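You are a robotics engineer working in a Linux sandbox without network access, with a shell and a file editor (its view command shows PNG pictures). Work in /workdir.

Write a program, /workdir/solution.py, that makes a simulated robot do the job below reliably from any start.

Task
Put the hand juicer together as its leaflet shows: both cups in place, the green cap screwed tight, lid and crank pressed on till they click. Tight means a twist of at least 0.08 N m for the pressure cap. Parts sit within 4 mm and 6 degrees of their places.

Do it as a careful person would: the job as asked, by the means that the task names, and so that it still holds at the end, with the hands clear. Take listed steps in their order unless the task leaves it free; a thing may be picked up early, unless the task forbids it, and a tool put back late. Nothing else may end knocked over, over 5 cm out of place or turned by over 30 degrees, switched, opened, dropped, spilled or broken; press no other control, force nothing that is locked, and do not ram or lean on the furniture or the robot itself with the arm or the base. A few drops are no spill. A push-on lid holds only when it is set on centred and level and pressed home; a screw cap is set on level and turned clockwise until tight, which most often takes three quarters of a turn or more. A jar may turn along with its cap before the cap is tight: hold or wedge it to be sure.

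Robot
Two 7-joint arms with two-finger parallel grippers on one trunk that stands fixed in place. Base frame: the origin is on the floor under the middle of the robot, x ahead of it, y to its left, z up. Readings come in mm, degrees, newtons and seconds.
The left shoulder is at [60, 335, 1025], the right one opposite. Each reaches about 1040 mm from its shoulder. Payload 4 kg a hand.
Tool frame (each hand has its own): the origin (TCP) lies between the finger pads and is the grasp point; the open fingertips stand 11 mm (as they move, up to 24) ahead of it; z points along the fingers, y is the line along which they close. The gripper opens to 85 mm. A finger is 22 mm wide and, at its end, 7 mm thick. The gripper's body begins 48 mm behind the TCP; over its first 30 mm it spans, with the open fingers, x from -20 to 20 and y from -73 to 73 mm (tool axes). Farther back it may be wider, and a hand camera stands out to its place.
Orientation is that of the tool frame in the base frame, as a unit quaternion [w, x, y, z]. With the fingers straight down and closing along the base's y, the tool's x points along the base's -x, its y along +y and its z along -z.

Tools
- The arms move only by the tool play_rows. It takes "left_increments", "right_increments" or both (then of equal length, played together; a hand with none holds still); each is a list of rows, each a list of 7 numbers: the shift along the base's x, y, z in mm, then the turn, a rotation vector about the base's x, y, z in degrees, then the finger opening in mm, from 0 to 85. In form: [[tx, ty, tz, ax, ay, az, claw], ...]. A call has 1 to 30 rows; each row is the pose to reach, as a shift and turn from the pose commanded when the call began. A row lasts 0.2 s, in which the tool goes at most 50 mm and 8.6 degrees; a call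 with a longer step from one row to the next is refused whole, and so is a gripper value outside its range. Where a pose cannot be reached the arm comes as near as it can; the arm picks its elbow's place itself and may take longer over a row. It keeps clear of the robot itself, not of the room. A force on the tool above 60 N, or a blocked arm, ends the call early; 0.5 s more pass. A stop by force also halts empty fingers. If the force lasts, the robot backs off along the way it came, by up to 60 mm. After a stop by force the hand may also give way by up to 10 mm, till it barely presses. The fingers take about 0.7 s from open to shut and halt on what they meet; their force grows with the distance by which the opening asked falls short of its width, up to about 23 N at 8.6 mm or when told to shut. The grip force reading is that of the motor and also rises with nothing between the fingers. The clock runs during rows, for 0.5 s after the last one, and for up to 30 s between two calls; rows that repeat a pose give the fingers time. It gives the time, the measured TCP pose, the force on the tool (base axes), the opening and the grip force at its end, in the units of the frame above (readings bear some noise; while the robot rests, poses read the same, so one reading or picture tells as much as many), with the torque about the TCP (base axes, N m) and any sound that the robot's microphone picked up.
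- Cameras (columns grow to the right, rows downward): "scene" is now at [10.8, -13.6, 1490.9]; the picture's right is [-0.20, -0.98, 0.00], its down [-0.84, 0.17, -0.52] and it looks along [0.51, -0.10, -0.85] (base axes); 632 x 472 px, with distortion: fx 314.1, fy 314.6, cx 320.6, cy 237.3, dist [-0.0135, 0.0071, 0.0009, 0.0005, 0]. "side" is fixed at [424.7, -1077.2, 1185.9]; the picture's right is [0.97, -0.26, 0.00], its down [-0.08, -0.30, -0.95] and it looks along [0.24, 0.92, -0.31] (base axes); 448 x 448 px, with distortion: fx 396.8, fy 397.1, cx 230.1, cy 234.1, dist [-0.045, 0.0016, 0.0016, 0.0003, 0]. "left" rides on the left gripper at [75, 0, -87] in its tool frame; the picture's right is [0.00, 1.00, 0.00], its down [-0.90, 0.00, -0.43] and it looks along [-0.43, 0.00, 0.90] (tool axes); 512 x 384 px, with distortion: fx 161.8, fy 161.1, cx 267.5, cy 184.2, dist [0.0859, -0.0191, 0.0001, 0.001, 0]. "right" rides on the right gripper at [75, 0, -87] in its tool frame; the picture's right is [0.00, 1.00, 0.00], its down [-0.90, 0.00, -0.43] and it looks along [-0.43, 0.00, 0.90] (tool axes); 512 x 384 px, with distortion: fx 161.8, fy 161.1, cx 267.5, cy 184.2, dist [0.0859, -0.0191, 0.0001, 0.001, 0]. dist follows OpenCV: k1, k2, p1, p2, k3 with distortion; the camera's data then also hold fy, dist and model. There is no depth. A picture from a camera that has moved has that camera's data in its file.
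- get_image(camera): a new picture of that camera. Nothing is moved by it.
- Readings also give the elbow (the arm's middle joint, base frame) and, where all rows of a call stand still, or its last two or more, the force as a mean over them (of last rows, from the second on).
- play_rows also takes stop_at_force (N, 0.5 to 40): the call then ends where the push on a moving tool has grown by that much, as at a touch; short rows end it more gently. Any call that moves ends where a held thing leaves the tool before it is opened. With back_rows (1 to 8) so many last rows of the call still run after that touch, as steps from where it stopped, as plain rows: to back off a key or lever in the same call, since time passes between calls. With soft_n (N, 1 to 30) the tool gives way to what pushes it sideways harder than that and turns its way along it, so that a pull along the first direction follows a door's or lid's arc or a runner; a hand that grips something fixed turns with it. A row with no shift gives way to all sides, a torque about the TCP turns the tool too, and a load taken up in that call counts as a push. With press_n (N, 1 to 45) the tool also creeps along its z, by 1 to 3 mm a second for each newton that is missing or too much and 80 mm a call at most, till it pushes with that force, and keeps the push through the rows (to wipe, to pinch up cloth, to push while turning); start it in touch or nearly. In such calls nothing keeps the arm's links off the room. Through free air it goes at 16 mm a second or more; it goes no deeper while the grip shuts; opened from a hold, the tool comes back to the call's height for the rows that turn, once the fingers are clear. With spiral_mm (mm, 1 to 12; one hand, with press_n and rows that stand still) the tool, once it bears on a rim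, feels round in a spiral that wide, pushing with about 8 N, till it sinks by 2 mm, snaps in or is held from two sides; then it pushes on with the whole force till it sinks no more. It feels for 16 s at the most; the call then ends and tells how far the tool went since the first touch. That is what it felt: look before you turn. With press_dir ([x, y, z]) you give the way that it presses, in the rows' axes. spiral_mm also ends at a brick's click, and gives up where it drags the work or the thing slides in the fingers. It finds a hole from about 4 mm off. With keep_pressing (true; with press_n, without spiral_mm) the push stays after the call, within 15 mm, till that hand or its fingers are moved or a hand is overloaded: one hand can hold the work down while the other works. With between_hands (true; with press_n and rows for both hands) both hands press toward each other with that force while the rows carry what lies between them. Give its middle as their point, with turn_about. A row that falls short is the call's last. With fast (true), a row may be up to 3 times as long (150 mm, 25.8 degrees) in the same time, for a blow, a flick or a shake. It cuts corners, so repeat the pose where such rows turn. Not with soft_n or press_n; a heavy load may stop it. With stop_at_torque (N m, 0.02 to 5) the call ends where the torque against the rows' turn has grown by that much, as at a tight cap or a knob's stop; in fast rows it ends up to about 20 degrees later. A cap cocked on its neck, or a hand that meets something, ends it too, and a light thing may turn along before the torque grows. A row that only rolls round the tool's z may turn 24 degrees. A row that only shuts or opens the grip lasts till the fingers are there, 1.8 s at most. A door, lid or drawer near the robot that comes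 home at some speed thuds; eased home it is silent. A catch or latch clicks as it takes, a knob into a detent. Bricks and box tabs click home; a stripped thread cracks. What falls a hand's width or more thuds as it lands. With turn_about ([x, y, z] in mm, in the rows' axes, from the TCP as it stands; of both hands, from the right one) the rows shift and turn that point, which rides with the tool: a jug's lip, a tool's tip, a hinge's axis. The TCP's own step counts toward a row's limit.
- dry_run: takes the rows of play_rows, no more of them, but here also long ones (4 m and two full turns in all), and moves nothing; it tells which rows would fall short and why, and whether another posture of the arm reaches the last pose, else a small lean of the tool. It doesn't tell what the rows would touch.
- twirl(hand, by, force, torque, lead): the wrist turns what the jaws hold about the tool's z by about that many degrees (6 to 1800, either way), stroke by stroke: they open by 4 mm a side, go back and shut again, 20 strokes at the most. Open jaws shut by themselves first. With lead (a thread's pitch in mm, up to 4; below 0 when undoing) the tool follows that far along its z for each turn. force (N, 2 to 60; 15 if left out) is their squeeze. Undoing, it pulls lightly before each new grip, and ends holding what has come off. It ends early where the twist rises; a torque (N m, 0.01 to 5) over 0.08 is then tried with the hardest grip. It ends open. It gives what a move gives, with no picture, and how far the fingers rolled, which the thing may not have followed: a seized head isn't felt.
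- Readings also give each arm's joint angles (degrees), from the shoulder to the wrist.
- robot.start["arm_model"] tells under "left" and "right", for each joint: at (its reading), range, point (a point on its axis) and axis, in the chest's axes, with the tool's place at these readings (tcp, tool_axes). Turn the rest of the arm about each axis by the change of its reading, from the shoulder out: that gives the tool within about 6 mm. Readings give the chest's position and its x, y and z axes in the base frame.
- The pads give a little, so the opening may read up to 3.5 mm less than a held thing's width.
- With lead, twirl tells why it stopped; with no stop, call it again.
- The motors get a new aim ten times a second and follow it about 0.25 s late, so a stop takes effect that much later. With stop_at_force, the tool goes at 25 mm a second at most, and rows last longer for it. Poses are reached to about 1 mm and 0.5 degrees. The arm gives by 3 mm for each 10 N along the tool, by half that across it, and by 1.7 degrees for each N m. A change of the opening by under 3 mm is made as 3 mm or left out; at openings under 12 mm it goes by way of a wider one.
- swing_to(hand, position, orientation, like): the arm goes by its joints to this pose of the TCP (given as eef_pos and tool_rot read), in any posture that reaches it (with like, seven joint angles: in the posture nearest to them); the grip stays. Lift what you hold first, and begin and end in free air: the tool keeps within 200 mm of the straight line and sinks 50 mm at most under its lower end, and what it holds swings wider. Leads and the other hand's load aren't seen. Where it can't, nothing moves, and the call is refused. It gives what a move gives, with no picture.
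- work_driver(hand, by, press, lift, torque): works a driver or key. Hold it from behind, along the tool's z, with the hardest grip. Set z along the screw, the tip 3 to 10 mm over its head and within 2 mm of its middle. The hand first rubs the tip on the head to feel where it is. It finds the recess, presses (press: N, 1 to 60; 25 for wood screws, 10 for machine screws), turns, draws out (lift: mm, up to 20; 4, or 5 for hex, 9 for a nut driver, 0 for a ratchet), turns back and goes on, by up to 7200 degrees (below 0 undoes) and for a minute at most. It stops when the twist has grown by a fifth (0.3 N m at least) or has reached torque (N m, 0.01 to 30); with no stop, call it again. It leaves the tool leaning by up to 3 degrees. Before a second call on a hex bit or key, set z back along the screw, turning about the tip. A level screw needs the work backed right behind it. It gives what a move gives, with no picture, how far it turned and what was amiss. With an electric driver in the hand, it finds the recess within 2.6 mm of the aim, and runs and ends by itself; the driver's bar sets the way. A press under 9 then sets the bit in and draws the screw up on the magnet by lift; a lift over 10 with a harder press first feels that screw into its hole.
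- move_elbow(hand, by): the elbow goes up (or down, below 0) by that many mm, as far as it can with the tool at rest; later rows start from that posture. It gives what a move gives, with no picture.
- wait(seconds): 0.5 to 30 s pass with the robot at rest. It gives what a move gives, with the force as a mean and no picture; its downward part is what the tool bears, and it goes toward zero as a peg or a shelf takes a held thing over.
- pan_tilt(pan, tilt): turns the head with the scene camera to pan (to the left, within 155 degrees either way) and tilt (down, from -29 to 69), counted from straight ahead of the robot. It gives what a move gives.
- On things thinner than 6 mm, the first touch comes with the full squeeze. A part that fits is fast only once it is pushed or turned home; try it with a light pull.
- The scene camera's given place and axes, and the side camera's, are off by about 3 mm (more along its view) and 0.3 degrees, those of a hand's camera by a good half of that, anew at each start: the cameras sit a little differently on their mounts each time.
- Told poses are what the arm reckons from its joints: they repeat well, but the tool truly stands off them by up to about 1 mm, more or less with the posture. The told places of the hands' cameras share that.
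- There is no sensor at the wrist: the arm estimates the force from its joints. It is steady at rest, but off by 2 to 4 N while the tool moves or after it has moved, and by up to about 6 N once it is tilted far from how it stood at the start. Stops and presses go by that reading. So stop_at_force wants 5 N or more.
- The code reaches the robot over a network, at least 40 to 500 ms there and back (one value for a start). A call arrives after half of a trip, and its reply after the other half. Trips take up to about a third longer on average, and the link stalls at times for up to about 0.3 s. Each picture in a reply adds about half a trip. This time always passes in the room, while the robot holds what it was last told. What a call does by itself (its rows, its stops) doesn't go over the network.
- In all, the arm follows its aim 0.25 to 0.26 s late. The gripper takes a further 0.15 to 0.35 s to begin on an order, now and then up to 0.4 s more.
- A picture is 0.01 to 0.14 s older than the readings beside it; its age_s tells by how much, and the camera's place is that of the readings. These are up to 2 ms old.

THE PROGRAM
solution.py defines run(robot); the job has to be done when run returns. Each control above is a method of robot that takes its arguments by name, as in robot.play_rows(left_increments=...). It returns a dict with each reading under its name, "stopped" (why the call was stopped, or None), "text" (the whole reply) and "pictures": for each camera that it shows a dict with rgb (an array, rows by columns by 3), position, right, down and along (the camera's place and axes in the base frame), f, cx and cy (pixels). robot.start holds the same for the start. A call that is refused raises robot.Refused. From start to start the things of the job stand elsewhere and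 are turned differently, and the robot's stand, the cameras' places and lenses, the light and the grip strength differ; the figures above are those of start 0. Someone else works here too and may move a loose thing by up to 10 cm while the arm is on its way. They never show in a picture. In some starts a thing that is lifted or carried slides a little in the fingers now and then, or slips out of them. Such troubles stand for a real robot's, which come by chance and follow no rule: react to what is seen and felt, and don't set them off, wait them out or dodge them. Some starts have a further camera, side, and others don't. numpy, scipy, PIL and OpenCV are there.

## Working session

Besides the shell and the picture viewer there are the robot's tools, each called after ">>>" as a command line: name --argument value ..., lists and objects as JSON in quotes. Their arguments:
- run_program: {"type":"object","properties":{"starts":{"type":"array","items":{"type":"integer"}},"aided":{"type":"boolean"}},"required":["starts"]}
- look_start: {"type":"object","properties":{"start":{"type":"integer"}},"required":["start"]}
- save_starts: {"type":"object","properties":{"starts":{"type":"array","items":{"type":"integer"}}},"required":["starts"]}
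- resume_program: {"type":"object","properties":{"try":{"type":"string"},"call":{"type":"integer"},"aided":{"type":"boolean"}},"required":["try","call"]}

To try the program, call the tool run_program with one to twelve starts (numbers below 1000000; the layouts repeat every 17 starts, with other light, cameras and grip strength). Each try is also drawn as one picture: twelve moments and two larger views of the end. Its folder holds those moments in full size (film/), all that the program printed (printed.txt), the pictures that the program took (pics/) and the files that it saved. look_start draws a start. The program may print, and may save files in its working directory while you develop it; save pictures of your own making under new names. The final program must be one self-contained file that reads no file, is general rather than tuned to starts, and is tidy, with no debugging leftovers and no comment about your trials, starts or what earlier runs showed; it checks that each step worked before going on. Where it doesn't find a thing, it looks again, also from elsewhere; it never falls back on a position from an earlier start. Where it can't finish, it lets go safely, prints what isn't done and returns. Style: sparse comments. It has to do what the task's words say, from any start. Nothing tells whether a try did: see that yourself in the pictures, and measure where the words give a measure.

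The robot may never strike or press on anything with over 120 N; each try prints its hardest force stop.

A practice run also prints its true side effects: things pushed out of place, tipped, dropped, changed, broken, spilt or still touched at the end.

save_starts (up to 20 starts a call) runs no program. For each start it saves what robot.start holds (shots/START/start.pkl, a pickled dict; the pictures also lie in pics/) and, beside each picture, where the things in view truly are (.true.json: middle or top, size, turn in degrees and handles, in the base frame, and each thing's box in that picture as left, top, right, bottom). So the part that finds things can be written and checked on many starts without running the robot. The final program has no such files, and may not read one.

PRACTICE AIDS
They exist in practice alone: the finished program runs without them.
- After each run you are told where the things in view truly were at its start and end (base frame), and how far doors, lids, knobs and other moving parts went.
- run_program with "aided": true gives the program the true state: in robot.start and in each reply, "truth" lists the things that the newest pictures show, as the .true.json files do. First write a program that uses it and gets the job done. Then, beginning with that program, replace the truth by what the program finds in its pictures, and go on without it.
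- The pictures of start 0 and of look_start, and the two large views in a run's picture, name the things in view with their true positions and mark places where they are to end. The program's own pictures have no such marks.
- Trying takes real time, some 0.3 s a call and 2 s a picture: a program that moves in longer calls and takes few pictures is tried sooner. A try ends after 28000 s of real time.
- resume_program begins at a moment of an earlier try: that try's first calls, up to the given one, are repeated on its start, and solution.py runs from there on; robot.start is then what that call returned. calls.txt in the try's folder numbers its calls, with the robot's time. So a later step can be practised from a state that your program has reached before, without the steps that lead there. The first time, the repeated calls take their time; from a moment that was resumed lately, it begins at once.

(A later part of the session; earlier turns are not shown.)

>>> run_program --starts '[289,290,291,292,293,294,295,296,297,298]'

```text
start 289: the program ran to its end; ended at 867 s after 538 calls; force stops 0; side effects: none; picture: runs/048_start289/film.png
truly, at the start (base frame, mm): juicer stand middle [650.0, -95.0, 804.0], turned -91.0 degrees; juice cup middle [546.0, -334.0, 784.0], turned -165.0 degrees; juicer bowl middle [745.0, 275.0, 792.0], turned -17.0 degrees; seal ring middle [512.0, -7.0, 756.0], turned -4.0 degrees; auger middle [486.0, -424.0, 823.0], turned -156.0 degrees; strainer middle [825.0, -376.0, 781.0], turned 1.0 degrees; pulp cup middle [487.0, 117.0, 784.0], turned -12.0 degrees; pusher middle [477.0, -260.0, 773.0], turned 78.0 degrees; juicer lid middle [649.0, -480.0, 779.0], turned -80.0 degrees; crank middle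 [483.0, -103.0, 764.0], turned 121.0 degrees; pressure cap middle [796.0, 55.0, 761.0], turned 175.0 degrees; juicer board middle [630.0, -94.0, 748.0], turned -91.0 degrees
truly, at the end (base frame, mm): juicer stand middle [650.0, -95.0, 804.0], turned -91.0 degrees; juice cup middle [647.0, -212.0, 790.0], turned -166.0 degrees; juicer bowl middle [660.0, -95.0, 872.0], turned -92.0 degrees; seal ring middle [650.0, -95.0, 841.0], turned -96.0 degrees; auger middle [650.0, -95.0, 921.0], turned -37.0 degrees; strainer middle [650.0, -96.0, 882.0], turned 120.0 degrees; pulp cup middle [654.0, 23.0, 790.0], turned 62.0 degrees; pusher middle [685.0, -97.0, 949.0], turned -40.0 degrees; juicer lid middle [650.0, -95.0, 928.0], turned -92.0 degrees; crank middle [617.0, -93.0, 995.0], turned -92.0 degrees; pressure cap middle [653.0, 9.0, 865.0], turned 97.0 degrees

start 290: the program ran to its end; ended at 1083 s after 549 calls; force stops 0; side effects: none; picture: runs/048_start290/film.png
truly, at the start (base frame, mm): juicer stand middle [660.0, -59.0, 804.0], turned -94.0 degrees; juice cup middle [768.0, -346.0, 784.0], turned 63.0 degrees; juicer bowl middle [617.0, 344.0, 792.0], turned -84.0 degrees; seal ring middle [679.0, 152.0, 756.0], turned 122.0 degrees; auger middle [488.0, -138.0, 823.0], turned -75.0 degrees; strainer middle [830.0, -258.0, 775.0], turned 50.0 degrees; pulp cup middle [518.0, 117.0, 784.0], turned 90.0 degrees; pusher middle [579.0, -264.0, 773.0], turned -136.0 degrees; juicer lid middle [580.0, -385.0, 779.0], turned 107.0 degrees; crank middle [489.0, -42.0, 764.0], turned 18.0 degrees; pressure cap middle [799.0, 53.0, 761.0], turned 60.0 degrees; juicer board middle [640.0, -57.0, 748.0], turned -94.0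 degrees
truly, at the end (base frame, mm): juicer stand middle [660.0, -59.0, 804.0], turned -94.0 degrees; juice cup middle [653.0, -176.0, 790.0], turned 151.0 degrees; juicer bowl middle [670.0, -61.0, 872.0], turned -93.0 degrees; seal ring middle [660.0, -61.0, 841.0], turned -158.0 degrees; auger middle [661.0, -60.0, 921.0], turned -4.0 degrees; strainer middle [660.0, -60.0, 882.0], turned 50.0 degrees; pulp cup middle [667.0, 60.0, 790.0], turned 162.0 degrees; pusher middle [696.0, -63.0, 947.0], turned 140.0 degrees; juicer lid middle [660.0, -60.0, 927.0], turned -94.0 degrees; crank middle [628.0, -59.0, 995.0], turned -93.0 degrees; pressure cap middle [666.0, 44.0, 865.0], turned -17.0 degrees
Trouble with the lid: it is no longer where it was.

start 291: the program ran to its end; ended at 1075 s after 553 calls; force stops 0; side effects: none; picture: runs/048_start291/film.png
truly, at the start (base frame, mm): juicer stand middle [617.0, -75.0, 804.0], turned -91.0 degrees; juice cup middle [570.0, -409.0, 784.0], turned -82.0 degrees; juicer bowl middle [517.0, 289.0, 792.0], turned -94.0 degrees; seal ring middle [470.0, 104.0, 756.0], turned -142.0 degrees; auger middle [431.0, -403.0, 823.0], turned 48.0 degrees; strainer middle [687.0, -297.0, 788.0], turned -91.0 degrees; pulp cup middle [474.0, -110.0, 784.0], turned -90.0 degrees; pusher middle [738.0, -117.0, 773.0], turned 102.0 degrees; juicer lid middle [702.0, -438.0, 779.0], turned -96.0 degrees; crank middle [631.0, 111.0, 765.0], turned 48.0 degrees; pressure cap middle [755.0, 171.0, 761.0], turned -122.0 degrees; juicer board middle [597.0, -74.0, 748.0], turned -91.0 degrees
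truly, at the end (base frame, mm): juicer stand middle [617.0, -75.0, 804.0], turned -91.0 degrees; juice cup middle [614.0, -193.0, 790.0], turned -69.0 degrees; juicer bowl middle [626.0, -75.0, 872.0], turned -92.0 degrees; seal ring middle [616.0, -75.0, 841.0], turned -147.0 degrees; auger middle [616.0, -75.0, 921.0], turned 179.0 degrees; strainer middle [615.0, -75.0, 882.0], turned -2.0 degrees; pulp cup middle [620.0, 43.0, 790.0], turned 13.0 degrees; pusher middle [651.0, -75.0, 947.0], turned 170.0 degrees; juicer lid middle [616.0, -75.0, 927.0], turned -91.0 degrees; crank middle [583.0, -74.0, 995.0], turned -91.0 degrees; pressure cap middle [619.0, 29.0, 865.0], turned 162.0 degrees; kitchen cloth middle [638.0, -711.0, 763.0], its own corners [[606.0, -807.0, 746.0], [680.0, -779.0, 741.0], [649.0, -630.0, 741.0], [530.0, -682.0, 741.0]], 24% lying open
Trouble with the strainer: it is no longer where it was.

start 292: the program ran to its end; ended at 1085 s after 622 calls; force stops 0; side effects: none; picture: runs/048_start292/film.png
truly, at the start (base frame, mm): juicer stand middle [494.0, -13.0, 804.0], turned -90.0 degrees; juice cup middle [708.0, -153.0, 767.0], turned 105.0 degrees; juicer bowl middle [499.0, 339.0, 792.0], turned -170.0 degrees; seal ring middle [665.0, -77.0, 744.0], turned 115.0 degrees; auger middle [491.0, -234.0, 823.0], turned 161.0 degrees; strainer middle [707.0, -286.0, 775.0], turned -110.0 degrees; pulp cup middle [313.0, 196.0, 784.0], turned -157.0 degrees; pusher middle [353.0, -72.0, 773.0], turned 121.0 degrees; juicer lid middle [430.0, -432.0, 778.0], turned -132.0 degrees; crank middle [349.0, 60.0, 765.0], turned -64.0 degrees; pressure cap middle [661.0, 157.0, 755.0], turned -93.0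 degrees; juicer board middle [474.0, -13.0, 748.0], turned -90.0 degrees; juicer leaflet middle [853.0, -239.0, 873.0], turned -89.0 degrees
truly, at the end (base frame, mm): juicer stand middle [494.0, -13.0, 804.0], turned -90.0 degrees; juice cup middle [493.0, -132.0, 790.0], turned -86.0 degrees; juicer bowl middle [503.0, -13.0, 872.0], turned -90.0 degrees; seal ring middle [493.0, -13.0, 841.0], turned 128.0 degrees; auger middle [493.0, -13.0, 921.0], turned -64.0 degrees; strainer middle [493.0, -13.0, 882.0], turned -175.0 degrees; pulp cup middle [493.0, 105.0, 790.0], turned 128.0 degrees; pusher middle [528.0, -13.0, 947.0], turned -61.0 degrees; juicer lid middle [493.0, -13.0, 927.0], turned -92.0 degrees; crank middle [460.0, -12.0, 995.0], turned -92.0 degrees; pressure cap middle [493.0, 91.0, 865.0], turned 58.0 degrees; kitchen cloth middle [537.0, -761.0, 763.0], its own corners [[506.0, -857.0, 746.0], [579.0, -829.0, 741.0], [549.0, -681.0, 741.0], [430.0, -732.0, 741.0]], 24% lying open

start 293: the program ran to its end; ended at 1107 s after 647 calls; force stops 0; side effects: none; picture: runs/048_start293/film.png
truly, at the start (base frame, mm): juicer stand middle [509.0, 94.0, 804.0], turned -91.0 degrees; juice cup middle [330.0, -91.0, 784.0], turned 81.0 degrees; juicer bowl middle [556.0, 502.0, 792.0], turned 3.0 degrees; seal ring middle [377.0, -5.0, 756.0], turned -1.0 degrees; auger middle [412.0, -158.0, 823.0], turned 8.0 degrees; strainer middle [704.0, -171.0, 775.0], turned 57.0 degrees; pulp cup middle [426.0, 302.0, 784.0], turned -107.0 degrees; pusher middle [651.0, 144.0, 773.0], turned -59.0 degrees; juicer lid middle [536.0, -277.0, 779.0], turned 162.0 degrees; crank middle [660.0, 47.0, 758.0], turned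 -21.0 degrees; pressure cap middle [563.0, 361.0, 761.0], turned -47.0 degrees; juicer board middle [489.0, 94.0, 748.0], turned -91.0 degrees
truly, at the end (base frame, mm): juicer stand middle [509.0, 94.0, 804.0], turned -91.0 degrees; juice cup middle [507.0, -24.0, 790.0], turned -21.0 degrees; juicer bowl middle [519.0, 94.0, 872.0], turned -92.0 degrees; seal ring middle [509.0, 94.0, 841.0], turned -88.0 degrees; auger middle [509.0, 94.0, 921.0], turned 125.0 degrees; strainer middle [509.0, 93.0, 882.0], turned -150.0 degrees; pulp cup middle [513.0, 212.0, 790.0], turned -87.0 degrees; pusher middle [544.0, 94.0, 947.0], turned 15.0 degrees; juicer lid middle [509.0, 94.0, 927.0], turned -90.0 degrees; crank middle [476.0, 94.0, 995.0], turned -89.0 degrees; pressure cap middle [512.0, 198.0, 865.0], turned -45.0 degrees; kitchen cloth middle [537.0, -661.0, 763.0], its own corners [[506.0, -757.0, 746.0], [579.0, -729.0, 741.0], [549.0, -581.0, 741.0], [430.0, -632.0, 741.0]], 24% lying open
Trouble with the pulp cup: it is no longer where it was.
Trouble with the juice cup: it slipped out of the fingers.
Trouble with the seal: it is no longer where it was.
Trouble with the lid: it slipped out of the fingers.

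start 294: the program ran to its end; ended at 1415 s after 869 calls; force stops 0; side effects: none; picture: runs/048_start294/film.png
truly, at the start (base frame, mm): juicer stand middle [644.0, -48.0, 804.0], turned -90.0 degrees; juice cup middle [610.0, -263.0, 784.0], turned -141.0 degrees; juicer bowl middle [639.0, 285.0, 792.0], turned 6.0 degrees; seal ring middle [474.0, 68.0, 756.0], turned 147.0 degrees; auger middle [500.0, -297.0, 823.0], turned -70.0 degrees; strainer middle [757.0, -287.0, 788.0], turned 6.0 degrees; pulp cup middle [503.0, 151.0, 784.0], turned -90.0 degrees; pusher middle [501.0, -198.0, 773.0], turned -94.0 degrees; juicer lid middle [627.0, -386.0, 779.0], turned -90.0 degrees; crank middle [499.0, -47.0, 765.0], turned 131.0 degrees; pressure cap middle [631.0, 168.0, 761.0], turned 122.0 degrees; juicer board middle [624.0, -48.0, 748.0], turned -90.0 degrees
truly, at the end (base frame, mm): juicer stand middle [644.0, -48.0, 804.0], turned -90.0 degrees; juice cup middle [645.0, -166.0, 790.0], turned -140.0 degrees; juicer bowl middle [654.0, -49.0, 872.0], turned -89.0 degrees; seal ring middle [644.0, -50.0, 841.0], turned 171.0 degrees; auger middle [644.0, -49.0, 921.0], turned 10.0 degrees; strainer middle [644.0, -49.0, 882.0], turned 9.0 degrees; pulp cup middle [642.0, 70.0, 790.0], turned -14.0 degrees; pusher middle [679.0, -45.0, 949.0], turned 177.0 degrees; juicer lid middle [644.0, -49.0, 928.0], turned -84.0 degrees; crank middle [611.0, -54.0, 995.0], turned -81.0 degrees; pressure cap middle [642.0, 55.0, 865.0], turned -14.0 degrees
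Trouble with the bowl: the hand met something on its way.
Trouble with the bowl: the hand met something on its way.
The bowl may be off its middle.
Trouble with the lid: it slipped out of the fingers.
Trouble with the lid: it does not go in.
Trouble with the crank: it slipped out of the fingers.

start 295: the program ran to its end; ended at 856 s after 479 calls; force stops 0; side effects: none; picture: runs/048_start295/film.png
truly, at the start (base frame, mm): juicer stand middle [514.0, 95.0, 804.0], turned -88.0 degrees; juice cup middle [472.0, -116.0, 784.0], turned 4.0 degrees; juicer bowl middle [451.0, 479.0, 792.0], turned 57.0 degrees; seal ring middle [320.0, 208.0, 754.0], turned -156.0 degrees; auger middle [344.0, -25.0, 823.0], turned 147.0 degrees; strainer middle [659.0, -141.0, 788.0], turned -77.0 degrees; pulp cup middle [649.0, 330.0, 784.0], turned -73.0 degrees; pusher middle [376.0, -271.0, 773.0], turned -78.0 degrees; juicer lid middle [487.0, -310.0, 779.0], turned -83.0 degrees; crank middle [356.0, 272.0, 765.0], turned 41.0 degrees; pressure cap middle [531.0, 282.0, 761.0], turned -10.0 degrees; juicer board middle [495.0, 95.0, 748.0], turned -88.0 degrees
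truly, at the end (base frame, mm): juicer stand middle [514.0, 95.0, 804.0], turned -88.0 degrees; juice cup middle [519.0, -23.0, 790.0], turned 126.0 degrees; juicer bowl middle [525.0, 95.0, 872.0], turned -87.0 degrees; seal ring middle [515.0, 94.0, 841.0], turned 137.0 degrees; auger middle [516.0, 94.0, 921.0], turned -76.0 degrees; strainer middle [515.0, 94.0, 882.0], turned 1.0 degrees; pulp cup middle [510.0, 212.0, 790.0], turned -55.0 degrees; pusher middle [550.0, 95.0, 947.0], turned 146.0 degrees; juicer lid middle [515.0, 94.0, 927.0], turned -87.0 degrees; crank middle [483.0, 93.0, 995.0], turned -88.0 degrees; pressure cap middle [511.0, 198.0, 865.0], turned -62.0 degrees; kitchen cloth middle [537.0, -661.0, 763.0], its own corners [[506.0, -757.0, 746.0], [579.0, -729.0, 741.0], [549.0, -581.0, 741.0], [430.0, -632.0, 741.0]], 24% lying open
Trouble with the seal: the right arm cannot get there.

start 296: the program ran to its end; ended at 934 s after 580 calls; force stops 0; side effects: none; picture: runs/048_start296/film.png
truly, at the start (base frame, mm): juicer stand middle [569.0, -112.0, 804.0], turned -88.0 degrees; juice cup middle [407.0, -256.0, 784.0], turned -63.0 degrees; juicer bowl middle [552.0, 279.0, 792.0], turned -62.0 degrees; seal ring middle [388.0, -24.0, 756.0], turned 69.0 degrees; auger middle [401.0, -424.0, 823.0], turned 137.0 degrees; strainer middle [702.0, -376.0, 788.0], turned -113.0 degrees; pulp cup middle [421.0, 83.0, 784.0], turned -88.0 degrees; pusher middle [463.0, -507.0, 773.0], turned 160.0 degrees; juicer lid middle [553.0, -381.0, 779.0], turned -2.0 degrees; crank middle [362.0, 67.0, 757.0], turned -170.0 degrees; pressure cap middle [709.0, -132.0, 761.0], turned 116.0 degrees; juicer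 board middle [549.0, -113.0, 748.0], turned -88.0 degrees
truly, at the end (base frame, mm): juicer stand middle [569.0, -112.0, 804.0], turned -88.0 degrees; juice cup middle [573.0, -229.0, 790.0], turned -75.0 degrees; juicer bowl middle [578.0, -111.0, 872.0], turned -88.0 degrees; seal ring middle [568.0, -111.0, 841.0], turned -24.0 degrees; auger middle [568.0, -111.0, 921.0], turned 154.0 degrees; strainer middle [568.0, -111.0, 882.0], turned 174.0 degrees; pulp cup middle [565.0, 6.0, 790.0], turned 5.0 degrees; pusher middle [603.0, -110.0, 949.0], turned -124.0 degrees; juicer lid middle [568.0, -112.0, 928.0], turned -88.0 degrees; crank middle [535.0, -112.0, 995.0], turned -89.0 degrees; pressure cap middle [564.0, -7.0, 865.0], turned 102.0 degrees

start 297: the program ran to its end; ended at 1200 s after 710 calls; force stops 0; side effects: none; picture: runs/048_start297/film.png
truly, at the start (base frame, mm): juicer stand middle [572.0, 29.0, 804.0], turned -86.0 degrees; juice cup middle [342.0, -253.0, 767.0], turned -86.0 degrees; juicer bowl middle [465.0, 365.0, 792.0], turned 16.0 degrees; seal ring middle [425.0, 130.0, 756.0], turned -86.0 degrees; auger middle [447.0, -369.0, 823.0], turned 123.0 degrees; strainer middle [660.0, -186.0, 788.0], turned -86.0 degrees; pulp cup middle [420.0, 220.0, 784.0], turned -86.0 degrees; pusher middle [693.0, 93.0, 773.0], turned 169.0 degrees; juicer lid middle [642.0, -352.0, 779.0], turned 151.0 degrees; crank middle [409.0, -50.0, 764.0], turned 127.0 degrees; pressure cap middle [607.0, 242.0, 761.0], turned -10.0 degrees; juicer board middle [552.0, 28.0, 748.0], turned -86.0 degrees
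truly, at the end (base frame, mm): juicer stand middle [572.0, 29.0, 804.0], turned -86.0 degrees; juice cup middle [578.0, -89.0, 790.0], turned 69.0 degrees; juicer bowl middle [582.0, 28.0, 872.0], turned -86.0 degrees; seal ring middle [573.0, 27.0, 841.0], turned -67.0 degrees; auger middle [572.0, 27.0, 921.0], turned 109.0 degrees; strainer middle [572.0, 26.0, 882.0], turned 55.0 degrees; pulp cup middle [564.0, 147.0, 790.0], turned 166.0 degrees; pusher middle [607.0, 29.0, 949.0], turned 157.0 degrees; juicer lid middle [572.0, 27.0, 928.0], turned -85.0 degrees; crank middle [539.0, 25.0, 995.0], turned -86.0 degrees; pressure cap middle [564.0, 131.0, 865.0], turned 10.0 degrees; kitchen cloth middle [588.0, -661.0, 763.0], its own corners [[556.0, -757.0, 746.0], [629.0, -729.0, 741.0], [599.0, -580.0, 741.0], [480.0, -632.0, 741.0]], 24% lying open
Trouble with the pulp cup: the left arm was stopped: stopped in row 13 (left hand): the held thing left the tool; the commanded pose is now the measured one.
Trouble with the pulp cup: it slipped out of the fingers.
Trouble with the crank: it slipped out of the fingers.
Trouble with the crank: the left arm cannot get there.

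start 298: the program ran to its end; ended at 854 s after 476 calls; force stops 0; side effects: none; picture: runs/048_start298/film.png
truly, at the start (base frame, mm): juicer stand middle [588.0, -52.0, 804.0], turned -90.0 degrees; juice cup middle [485.0, -260.0, 784.0], turned 165.0 degrees; juicer bowl middle [589.0, 324.0, 792.0], turned -89.0 degrees; seal ring middle [447.0, 94.0, 756.0], turned -26.0 degrees; auger middle [505.0, -385.0, 823.0], turned 139.0 degrees; strainer middle [664.0, -272.0, 788.0], turned -90.0 degrees; pulp cup middle [428.0, 230.0, 784.0], turned 58.0 degrees; pusher middle [747.0, -182.0, 761.0], turned 111.0 degrees; juicer lid middle [662.0, -416.0, 779.0], turned 143.0 degrees; crank middle [448.0, -46.0, 773.0], turned 0.0 degrees; pressure cap middle [478.0, 315.0, 761.0], turned 62.0 degrees; juicer board middle [568.0, -52.0, 748.0], turned -90.0 degrees
truly, at the end (base frame, mm): juicer stand middle [588.0, -52.0, 804.0], turned -90.0 degrees; juice cup middle [588.0, -169.0, 790.0], turned 149.0 degrees; juicer bowl middle [597.0, -53.0, 872.0], turned -89.0 degrees; seal ring middle [587.0, -53.0, 841.0], turned -50.0 degrees; auger middle [588.0, -53.0, 921.0], turned -87.0 degrees; strainer middle [587.0, -52.0, 882.0], turned -75.0 degrees; pulp cup middle [586.0, 66.0, 790.0], turned 134.0 degrees; pusher middle [623.0, -52.0, 947.0], turned -128.0 degrees; juicer lid middle [587.0, -53.0, 927.0], turned -90.0 degrees; crank middle [555.0, -54.0, 995.0], turned -88.0 degrees; pressure cap middle [586.0, 51.0, 865.0], turned 78.0 degrees; kitchen cloth middle [638.0, -761.0, 763.0], its own corners [[606.0, -857.0, 746.0], [680.0, -829.0, 741.0], [649.0, -680.0, 741.0], [530.0, -732.0, 741.0]], 24% lying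 open
```

View /workdir/runs/048_start294/film.png

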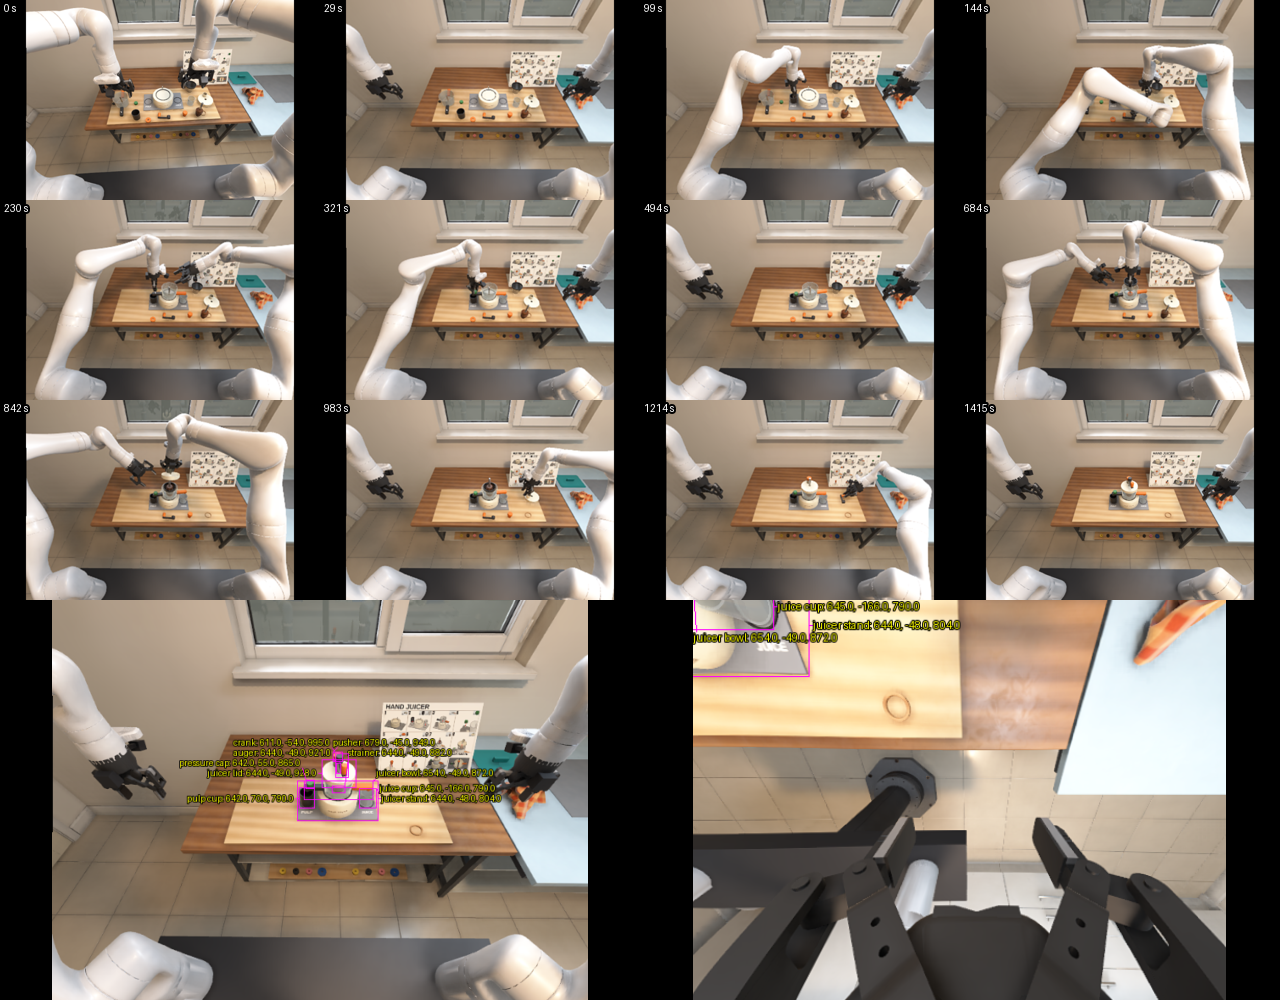

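```bash
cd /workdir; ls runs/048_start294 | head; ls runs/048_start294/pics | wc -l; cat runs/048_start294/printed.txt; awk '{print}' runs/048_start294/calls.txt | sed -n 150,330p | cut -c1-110
```

```text
calls.txt
film
film.png
pics
printed.txt
solution.py
358
Trouble with the bowl: the hand met something on its way.
Trouble with the bowl: the hand met something on its way.
The bowl may be off its middle.
Trouble with the lid: it slipped out of the fingers.
Trouble with the lid: it does not go in.
Trouble with the crank: it slipped out of the fingers.
150 238.9 s play_rows
151 240.6 s play_rows
152 240.8 s get_image
153 241.1 s get_image
154 245.1 s play_rows
155 247.6 s move_elbow
156 247.8 s dry_run
157 248.9 s play_rows
158 251.0 s play_rows
159 252.0 s play_rows
160 254.9 s play_rows
161 256.0 s play_rows
162 257.6 s play_rows
163 259.6 s play_rows
164 261.1 s play_rows
165 264.3 s play_rows
166 266.3 s play_rows
167 268.6 s play_rows
168 270.1 s play_rows
169 273.3 s play_rows
170 275.3 s play_rows
171 278.1 s play_rows
172 279.6 s play_rows
173 282.9 s play_rows
174 284.4 s play_rows
175 286.6 s play_rows
176 288.1 s play_rows
177 291.4 s play_rows
178 293.4 s play_rows
179 295.6 s play_rows
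180 297.1 s play_rows
181 300.3 s play_rows
182 301.8 s play_rows
183 304.0 s play_rows
184 305.5 s play_rows
185 308.8 s play_rows
186 310.2 s play_rows
187 312.5 s play_rows
188 313.9 s play_rows
189 317.2 s play_rows
190 318.9 s play_rows
191 321.1 s play_rows
192 322.6 s play_rows
193 325.8 s play_rows
194 327.3 s play_rows
195 329.5 s play_rows
196 331.0 s play_rows
197 334.3 s play_rows
198 335.9 s play_rows
199 338.2 s play_rows
200 339.6 s play_rows
201 342.9 s play_rows
202 344.8 s play_rows
203 348.3 s play_rows
204 349.8 s play_rows
205 353.0 s play_rows
206 354.7 s play_rows
207 357.0 s play_rows
208 358.4 s play_rows
209 361.7 s play_rows
210 363.2 s play_rows
211 364.2 s play_rows
212 365.1 s play_rows
213 366.6 s play_rows
214 367.8 s play_rows
215 369.5 s play_rows
216 370.6 s play_rows
217 371.4 s play_rows
218 372.9 s play_rows
219 374.1 s play_rows
220 375.8 s play_rows
221 376.8 s play_rows
222 377.7 s play_rows
223 379.8 s play_rows
224 381.6 s play_rows
225 384.4 s move_elbow
226 385.5 s play_rows
227 389.3 s play_rows
228 392.1 s swing_to
229 392.4 s dry_run
230 395.0 s play_rows
231 395.2 s get_image
232 395.6 s dry_run
233 397.4 s play_rows
234 397.6 s get_image
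235 401.5 s play_rows
236 401.8 s dry_run
237 402.8 s play_rows
238 406.6 s play_rows
239 407.9 s play_rows
240 410.8 s play_rows
241 413.2 s play_rows
242 414.6 s play_rows
243 416.4 s play_rows
244 417.5 s play_rows
245 420.7 s play_rows
246 421.0 s dry_run
247 423.6 s play_rows
248 423.8 s get_image
249 424.1 s dry_run
250 426.1 s play_rows
251 426.4 s get_image
252 430.2 s play_rows
253 430.4 s dry_run
254 431.5 s play_rows
255 435.3 s play_rows
256 438.2 s play_rows
257 439.8 s play_rows
258 441.5 s play_rows
259 443.2 s play_rows
260 445.3 s move_elbow
261 446.4 s play_rows
262 449.8 s play_rows
263 453.0 s swing_to
264 453.2 s dry_run
265 455.9 s play_rows
266 456.1 s get_image
267 456.4 s dry_run
268 458.4 s play_rows
269 458.6 s get_image
270 462.3 s play_rows
271 462.5 s dry_run
272 463.6 s play_rows
273 466.8 s play_rows
274 469.5 s play_rows
275 471.4 s play_rows
276 473.1 s play_rows
277 474.7 s play_rows
278 476.9 s move_elbow
279 478.0 s play_rows
280 481.2 s play_rows
281 484.5 s swing_to
282 484.8 s dry_run
283 487.6 s play_rows
284 487.7 s get_image
285 488.1 s dry_run
286 490.1 s play_rows
287 490.2 s get_image
288 494.1 s play_rows
289 494.4 s dry_run
290 495.4 s play_rows
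291 498.6 s play_rows
292 501.2 s play_rows
293 502.9 s play_rows
294 504.6 s play_rows
295 506.4 s play_rows
296 508.6 s move_elbow
297 509.7 s play_rows
298 513.6 s play_rows
299 517.2 s swing_to
300 517.4 s dry_run
301 520.1 s play_rows
302 520.4 s get_image
303 520.7 s dry_run
304 522.6 s play_rows
305 522.7 s get_image
306 523.5 s dry_run
307 525.5 s play_rows
308 525.7 s get_image
309 526.0 s dry_run
310 528.0 s play_rows
311 528.2 s get_image
312 531.9 s play_rows
313 534.2 s swing_to
314 534.5 s dry_run
315 535.5 s play_rows
316 538.7 s play_rows
317 541.4 s play_rows
318 542.6 s play_rows
319 545.6 s play_rows
320 545.9 s dry_run
321 548.7 s play_rows
322 548.8 s get_image
323 549.2 s dry_run
324 551.2 s play_rows
325 551.4 s get_image
326 555.3 s play_rows
327 555.5 s dry_run
328 556.6 s play_rows
329 559.8 s play_rows
330 562.5 s play_rows
```

```bash
cd /workdir; cat dev/mk.sh; dev/mk.sh; tail -3 solution.py; grep -c "def experiment" solution.py
```

```text
#!/bin/bash
# mk.sh [experiment file]: dev build of solution.py
cd /workdir/dev; cat a_geom.py b_hand.py b_parts.py c_vision.py d_arm.py e_find.py f_plan.py g_job.py z_dev.py $1 > ../solution.py; python3 -c "import ast;ast.parse(open('/workdir/solution.py').read())"
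    job.world.poses[name]=frame(vec(*t['centre'][:2],t['foot_top_z'][0])-apply(R,m*vec(1,1,0)))@R
def tshow(*names):
    log('   ',DEV['calls'],' | '.join('%s %s y%d t%d z%s'%(n,_fmt(t['centre'][:2]),t['yaw'],t['tilt'],t['foot_top_z'][0]) for n in names for t in [DEV['truth'][TN.get(n,n)]]))
0
```

>>> run_program --starts '[294,299,300,301,302,303,304,305]' --aided true

```text
start 294: the program ran to its end; ended at 1002 s after 605 calls; force stops 0; side effects: none; picture: runs/049_start294/film.png
truly, at the start (base frame, mm): juicer stand middle [644.0, -48.0, 804.0], turned -90.0 degrees; juice cup middle [610.0, -263.0, 784.0], turned -141.0 degrees; juicer bowl middle [639.0, 285.0, 792.0], turned 6.0 degrees; seal ring middle [474.0, 68.0, 756.0], turned 147.0 degrees; auger middle [500.0, -297.0, 823.0], turned -70.0 degrees; strainer middle [757.0, -287.0, 788.0], turned 6.0 degrees; pulp cup middle [503.0, 151.0, 784.0], turned -90.0 degrees; pusher middle [501.0, -198.0, 773.0], turned -94.0 degrees; juicer lid middle [627.0, -386.0, 779.0], turned -90.0 degrees; crank middle [499.0, -47.0, 765.0], turned 131.0 degrees; pressure cap middle [631.0, 168.0, 761.0], turned 122.0 degrees; juicer board middle [624.0, -48.0, 748.0], turned -90.0 degrees
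truly, at the end (base frame, mm): juicer stand middle [644.0, -48.0, 804.0], turned -90.0 degrees; juice cup middle [645.0, -166.0, 790.0], turned -137.0 degrees; juicer bowl middle [655.0, -48.0, 872.0], turned -89.0 degrees; seal ring middle [645.0, -48.0, 841.0], turned 161.0 degrees; auger middle [645.0, -48.0, 921.0], turned 21.0 degrees; strainer middle [644.0, -48.0, 882.0], turned 21.0 degrees; pulp cup middle [643.0, 71.0, 790.0], turned -14.0 degrees; pusher middle [680.0, -47.0, 947.0], turned 161.0 degrees; juicer lid middle [645.0, -48.0, 927.0], turned -88.0 degrees; crank middle [612.0, -50.0, 995.0], turned -88.0 degrees; pressure cap middle [643.0, 56.0, 865.0], turned 138.0 degrees
done 10; [108] bowl: it slipped out of the fingers. [169] cap: it slipped out of the fingers. [422] lid: it slipped out of the fingers.

start 299: the program ran to its end; ended at 924 s after 578 calls; force stops 0; side effects: none; picture: runs/049_start299/film.png
truly, at the start (base frame, mm): juicer stand middle [564.0, -19.0, 804.0], turned -90.0 degrees; juice cup middle [425.0, -219.0, 784.0], turned -90.0 degrees; juicer bowl middle [579.0, 374.0, 792.0], turned 78.0 degrees; seal ring middle [366.0, 103.0, 752.0], turned -108.0 degrees; auger middle [417.0, -390.0, 823.0], turned -36.0 degrees; strainer middle [707.0, -289.0, 788.0], turned -7.0 degrees; pulp cup middle [389.0, 190.0, 784.0], turned 114.0 degrees; pusher middle [540.0, -215.0, 773.0], turned -81.0 degrees; juicer lid middle [591.0, -440.0, 777.0], turned -90.0 degrees; crank middle [358.0, -13.0, 758.0], turned -165.0 degrees; pressure cap middle [686.0, 42.0, 761.0], turned 110.0 degrees; juicer board middle [544.0, -19.0, 748.0], turned -90.0 degrees
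truly, at the end (base frame, mm): juicer stand middle [564.0, -19.0, 804.0], turned -90.0 degrees; juice cup middle [565.0, -137.0, 790.0], turned 46.0 degrees; juicer bowl middle [574.0, -19.0, 872.0], turned -90.0 degrees; seal ring middle [564.0, -19.0, 841.0], turned -34.0 degrees; auger middle [564.0, -20.0, 921.0], turned 99.0 degrees; strainer middle [564.0, -20.0, 882.0], turned 83.0 degrees; pulp cup middle [564.0, 100.0, 790.0], turned -170.0 degrees; pusher middle [599.0, -21.0, 949.0], turned 7.0 degrees; juicer lid middle [564.0, -19.0, 928.0], turned -92.0 degrees; crank middle [531.0, -20.0, 995.0], turned -89.0 degrees; pressure cap middle [563.0, 85.0, 865.0], turned 171.0 degrees; kitchen cloth middle [588.0, -761.0, 763.0], its own corners [[556.0, -857.0, 746.0], [630.0, -829.0, 741.0], [599.0, -680.0, 741.0], [480.0, -732.0, 741.0]], 24% lying open
done 10;

start 300: the program ran to its end; ended at 893 s after 565 calls; force stops 0; side effects: none; picture: runs/049_start300/film.png
truly, at the start (base frame, mm): juicer stand middle [516.0, -15.0, 804.0], turned -87.0 degrees; juice cup middle [513.0, -232.0, 784.0], turned -41.0 degrees; juicer bowl middle [507.0, 354.0, 792.0], turned 31.0 degrees; seal ring middle [366.0, 104.0, 756.0], turned 43.0 degrees; auger middle [446.0, -332.0, 823.0], turned 109.0 degrees; strainer middle [733.0, 67.0, 775.0], turned 89.0 degrees; pulp cup middle [364.0, 176.0, 784.0], turned -87.0 degrees; pusher middle [411.0, -200.0, 773.0], turned 89.0 degrees; juicer lid middle [573.0, -361.0, 779.0], turned -85.0 degrees; crank middle [353.0, -21.0, 765.0], turned -152.0 degrees; pressure cap middle [435.0, 168.0, 761.0], turned 76.0 degrees; juicer board middle [496.0, -16.0, 748.0], turned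 -87.0 degrees
truly, at the end (base frame, mm): juicer stand middle [516.0, -15.0, 804.0], turned -87.0 degrees; juice cup middle [522.0, -133.0, 790.0], turned 98.0 degrees; juicer bowl middle [526.0, -13.0, 872.0], turned -87.0 degrees; seal ring middle [515.0, -14.0, 841.0], turned -47.0 degrees; auger middle [515.0, -14.0, 921.0], turned 126.0 degrees; strainer middle [515.0, -14.0, 882.0], turned 71.0 degrees; pulp cup middle [508.0, 103.0, 790.0], turned 7.0 degrees; pusher middle [551.0, -12.0, 947.0], turned 102.0 degrees; juicer lid middle [516.0, -14.0, 927.0], turned -87.0 degrees; crank middle [482.0, -16.0, 995.0], turned -86.0 degrees; pressure cap middle [510.0, 90.0, 865.0], turned 78.0 degrees; kitchen cloth middle [537.0, -761.0, 763.0], its own corners [[506.0, -857.0, 746.0], [579.0, -829.0, 741.0], [549.0, -681.0, 741.0], [430.0, -732.0, 741.0]], 24% lying open
done 10; [104] bowl: it slipped out of the fingers.

start 301: the program ran to its end; ended at 1225 s after 731 calls; force stops 0; side effects: none; picture: runs/049_start301/film.png
truly, at the start (base frame, mm): juicer stand middle [681.0, -8.0, 804.0], turned -90.0 degrees; juice cup middle [519.0, -185.0, 784.0], turned -67.0 degrees; juicer bowl middle [690.0, 390.0, 792.0], turned -72.0 degrees; seal ring middle [498.0, 126.0, 756.0], turned -3.0 degrees; auger middle [510.0, -300.0, 823.0], turned -148.0 degrees; strainer middle [670.0, -229.0, 788.0], turned 81.0 degrees; pulp cup middle [540.0, 191.0, 784.0], turned -90.0 degrees; pusher middle [668.0, 196.0, 773.0], turned -76.0 degrees; juicer lid middle [692.0, -387.0, 779.0], turned -43.0 degrees; crank middle [479.0, -76.0, 759.0], turned -161.0 degrees; pressure cap middle [803.0, -38.0, 761.0], turned -14.0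 degrees
truly, at the end (base frame, mm): juicer stand middle [681.0, -8.0, 804.0], turned -90.0 degrees; juice cup middle [682.0, -126.0, 790.0], turned -81.0 degrees; juicer bowl middle [692.0, -8.0, 872.0], turned -90.0 degrees; seal ring middle [683.0, -7.0, 841.0], turned 25.0 degrees; auger middle [683.0, -7.0, 921.0], turned 165.0 degrees; strainer middle [682.0, -8.0, 882.0], turned 171.0 degrees; pulp cup middle [680.0, 110.0, 790.0], turned -29.0 degrees; pusher middle [717.0, -7.0, 947.0], turned 13.0 degrees; juicer lid middle [682.0, -7.0, 927.0], turned -89.0 degrees; crank middle [650.0, -7.0, 995.0], turned -90.0 degrees; pressure cap middle [683.0, 96.0, 865.0], turned 6.0 degrees; kitchen cloth middle [688.0, -711.0, 763.0], its own corners [[656.0, -807.0, 746.0], [730.0, -779.0, 741.0], [699.0, -630.0, 741.0], [580.0, -682.0, 741.0]], 24% lying open
done 10; [450] pusher: it slipped out of the fingers. [553] crank: it slipped out of the fingers. [589] crank: the robot refused a move: it found no way there; nothing moved. [591] crank: it slipped out of the fingers. [630] crank: the robot refused a move: it found no way there; nothing moved.

start 302: the program ran to its end; ended at 959 s after 620 calls; force stops 0; side effects: none; picture: runs/049_start302/film.png
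truly, at the start (base frame, mm): juicer stand middle [665.0, -21.0, 804.0], turned 92.0 degrees; juice cup middle [432.0, -235.0, 784.0], turned 108.0 degrees; juicer bowl middle [536.0, 362.0, 792.0], turned -162.0 degrees; seal ring middle [416.0, 113.0, 756.0], turned -89.0 degrees; auger middle [515.0, -58.0, 823.0], turned -49.0 degrees; strainer middle [629.0, -290.0, 788.0], turned -3.0 degrees; pulp cup middle [582.0, 203.0, 784.0], turned -46.0 degrees; pusher middle [377.0, 183.0, 773.0], turned 48.0 degrees; juicer lid middle [563.0, -435.0, 775.0], turned -3.0 degrees; crank middle [518.0, -174.0, 765.0], turned -57.0 degrees; pressure cap middle [505.0, 228.0, 761.0], turned -96.0 degrees; juicer board middle [537.0, 5.0, 748.0], turned -89.0 degrees
truly, at the end (base frame, mm): juicer stand middle [665.0, -21.0, 804.0], turned 92.0 degrees; juice cup middle [660.0, 97.0, 790.0], turned -164.0 degrees; juicer bowl middle [655.0, -20.0, 872.0], turned 92.0 degrees; seal ring middle [664.0, -20.0, 841.0], turned 15.0 degrees; auger middle [665.0, -20.0, 921.0], turned 28.0 degrees; strainer middle [664.0, -20.0, 882.0], turned 117.0 degrees; pulp cup middle [670.0, -139.0, 790.0], turned -28.0 degrees; pusher middle [629.0, -22.0, 949.0], turned -174.0 degrees; juicer lid middle [665.0, -20.0, 928.0], turned 92.0 degrees; crank middle [698.0, -19.0, 995.0], turned 91.0 degrees; pressure cap middle [669.0, -124.0, 865.0], turned 103.0 degrees; kitchen cloth middle [588.0, -761.0, 763.0], its own corners [[556.0, -857.0, 746.0], [630.0, -829.0, 741.0], [599.0, -680.0, 741.0], [480.0, -732.0, 741.0]], 24% lying open
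done 10; [71] juice cup: it is no longer where it was. [504] crank: it slipped out of the fingers. [533] crank: it slipped out of the fingers.

start 303: the program ran to its end; ended at 998 s after 641 calls; force stops 0; side effects: none; picture: runs/049_start303/film.png
truly, at the start (base frame, mm): juicer stand middle [619.0, 19.0, 804.0], turned -87.0 degrees; juice cup middle [494.0, -175.0, 784.0], turned 10.0 degrees; juicer bowl middle [527.0, 362.0, 792.0], turned -156.0 degrees; seal ring middle [576.0, -183.0, 756.0], turned 11.0 degrees; auger middle [477.0, -331.0, 823.0], turned -176.0 degrees; strainer middle [732.0, -237.0, 788.0], turned 75.0 degrees; pulp cup middle [817.0, 229.0, 767.0], turned -83.0 degrees; pusher middle [485.0, 110.0, 773.0], turned 76.0 degrees; juicer lid middle [634.0, -389.0, 779.0], turned 99.0 degrees; crank middle [460.0, 56.0, 763.0], turned -162.0 degrees; pressure cap middle [783.0, 66.0, 755.0], turned -77.0 degrees; juicer board middle [599.0, 18.0, 748.0], turned -87.0 degrees
truly, at the end (base frame, mm): juicer stand middle [619.0, 19.0, 804.0], turned -87.0 degrees; juice cup middle [625.0, -98.0, 790.0], turned -2.0 degrees; juicer bowl middle [629.0, 18.0, 872.0], turned -86.0 degrees; seal ring middle [619.0, 17.0, 841.0], turned -156.0 degrees; auger middle [620.0, 18.0, 921.0], turned 157.0 degrees; strainer middle [619.0, 17.0, 882.0], turned 155.0 degrees; pulp cup middle [611.0, 137.0, 790.0], turned 44.0 degrees; pusher middle [654.0, 19.0, 949.0], turned -163.0 degrees; juicer lid middle [619.0, 18.0, 928.0], turned -88.0 degrees; crank middle [587.0, 16.0, 995.0], turned -87.0 degrees; pressure cap middle [612.0, 121.0, 865.0], turned -10.0 degrees; kitchen cloth middle [638.0, -761.0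, 763.0], its own corners [[606.0, -857.0, 746.0], [680.0, -829.0, 741.0], [649.0, -680.0, 741.0], [530.0, -732.0, 741.0]], 24% lying open
done 10;

start 304: the program ran to its end; ended at 1155 s after 563 calls; force stops 0; side effects: none; picture: runs/049_start304/film.png
truly, at the start (base frame, mm): juicer stand middle [549.0, 12.0, 804.0], turned -89.0 degrees; juice cup middle [498.0, -201.0, 784.0], turned 102.0 degrees; juicer bowl middle [479.0, 340.0, 792.0], turned -165.0 degrees; seal ring middle [505.0, 200.0, 756.0], turned 94.0 degrees; auger middle [399.0, -191.0, 823.0], turned 118.0 degrees; strainer middle [660.0, -307.0, 788.0], turned -89.0 degrees; pulp cup middle [400.0, -3.0, 784.0], turned 15.0 degrees; pusher middle [401.0, -80.0, 773.0], turned -98.0 degrees; juicer lid middle [504.0, -343.0, 779.0], turned 144.0 degrees; crank middle [677.0, 3.0, 765.0], turned 146.0 degrees; pressure cap middle [380.0, 170.0, 761.0], turned 88.0 degrees; juicer board middle [529.0, 11.0, 748.0], turned -89.0 degrees
truly, at the end (base frame, mm): juicer stand middle [549.0, 12.0, 804.0], turned -89.0 degrees; juice cup middle [551.0, -106.0, 790.0], turned -122.0 degrees; juicer bowl middle [560.0, 11.0, 872.0], turned -88.0 degrees; seal ring middle [549.0, 10.0, 841.0], turned 50.0 degrees; auger middle [550.0, 11.0, 921.0], turned 119.0 degrees; strainer middle [550.0, 10.0, 882.0], turned 46.0 degrees; pulp cup middle [546.0, 130.0, 790.0], turned 106.0 degrees; pusher middle [584.0, 11.0, 949.0], turned -135.0 degrees; juicer lid middle [550.0, 11.0, 928.0], turned -90.0 degrees; crank middle [517.0, 11.0, 995.0], turned -90.0 degrees; pressure cap middle [547.0, 115.0, 865.0], turned 0.0 degrees; kitchen cloth middle [587.0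, -661.0, 763.0], its own corners [[556.0, -757.0, 746.0], [629.0, -729.0, 741.0], [599.0, -581.0, 741.0], [480.0, -632.0, 741.0]], 24% lying open
done 10;

start 305: the program ran to its end; ended at 1109 s after 668 calls; force stops 0; side effects: none; picture: runs/049_start305/film.png
truly, at the start (base frame, mm): juicer stand middle [611.0, 114.0, 804.0], turned -89.0 degrees; juice cup middle [462.0, -47.0, 784.0], turned 61.0 degrees; juicer bowl middle [549.0, 506.0, 792.0], turned -139.0 degrees; seal ring middle [463.0, 180.0, 756.0], turned 65.0 degrees; auger middle [552.0, -104.0, 823.0], turned 15.0 degrees; strainer middle [738.0, -138.0, 788.0], turned -132.0 degrees; pulp cup middle [440.0, 313.0, 784.0], turned -16.0 degrees; pusher middle [470.0, -251.0, 773.0], turned 36.0 degrees; juicer lid middle [615.0, -318.0, 776.0], turned -175.0 degrees; crank middle [549.0, 310.0, 765.0], turned -142.0 degrees; pressure cap middle [733.0, 315.0, 761.0], turned 154.0 degrees; juicer board middle [591.0, 114.0, 748.0], turned -89.0 degrees
truly, at the end (base frame, mm): juicer stand middle [611.0, 114.0, 804.0], turned -89.0 degrees; juice cup middle [614.0, -4.0, 790.0], turned 138.0 degrees; juicer bowl middle [620.0, 115.0, 872.0], turned -90.0 degrees; seal ring middle [610.0, 114.0, 841.0], turned 79.0 degrees; auger middle [610.0, 115.0, 921.0], turned 31.0 degrees; strainer middle [609.0, 115.0, 882.0], turned 98.0 degrees; pulp cup middle [610.0, 232.0, 790.0], turned 44.0 degrees; pusher middle [645.0, 115.0, 949.0], turned 144.0 degrees; juicer lid middle [610.0, 114.0, 928.0], turned -90.0 degrees; crank middle [577.0, 115.0, 995.0], turned -90.0 degrees; pressure cap middle [610.0, 219.0, 865.0], turned 167.0 degrees; kitchen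 cloth middle [638.0, -661.0, 763.0], its own corners [[606.0, -757.0, 746.0], [679.0, -729.0, 741.0], [649.0, -580.0, 741.0], [530.0, -632.0, 741.0]], 24% lying open
done 10; [113] bowl: it slipped out of the fingers. [172] cap: it is no longer where it was. [352] strainer: it slipped out of the fingers. [487] lid: it slipped out of the fingers.
```

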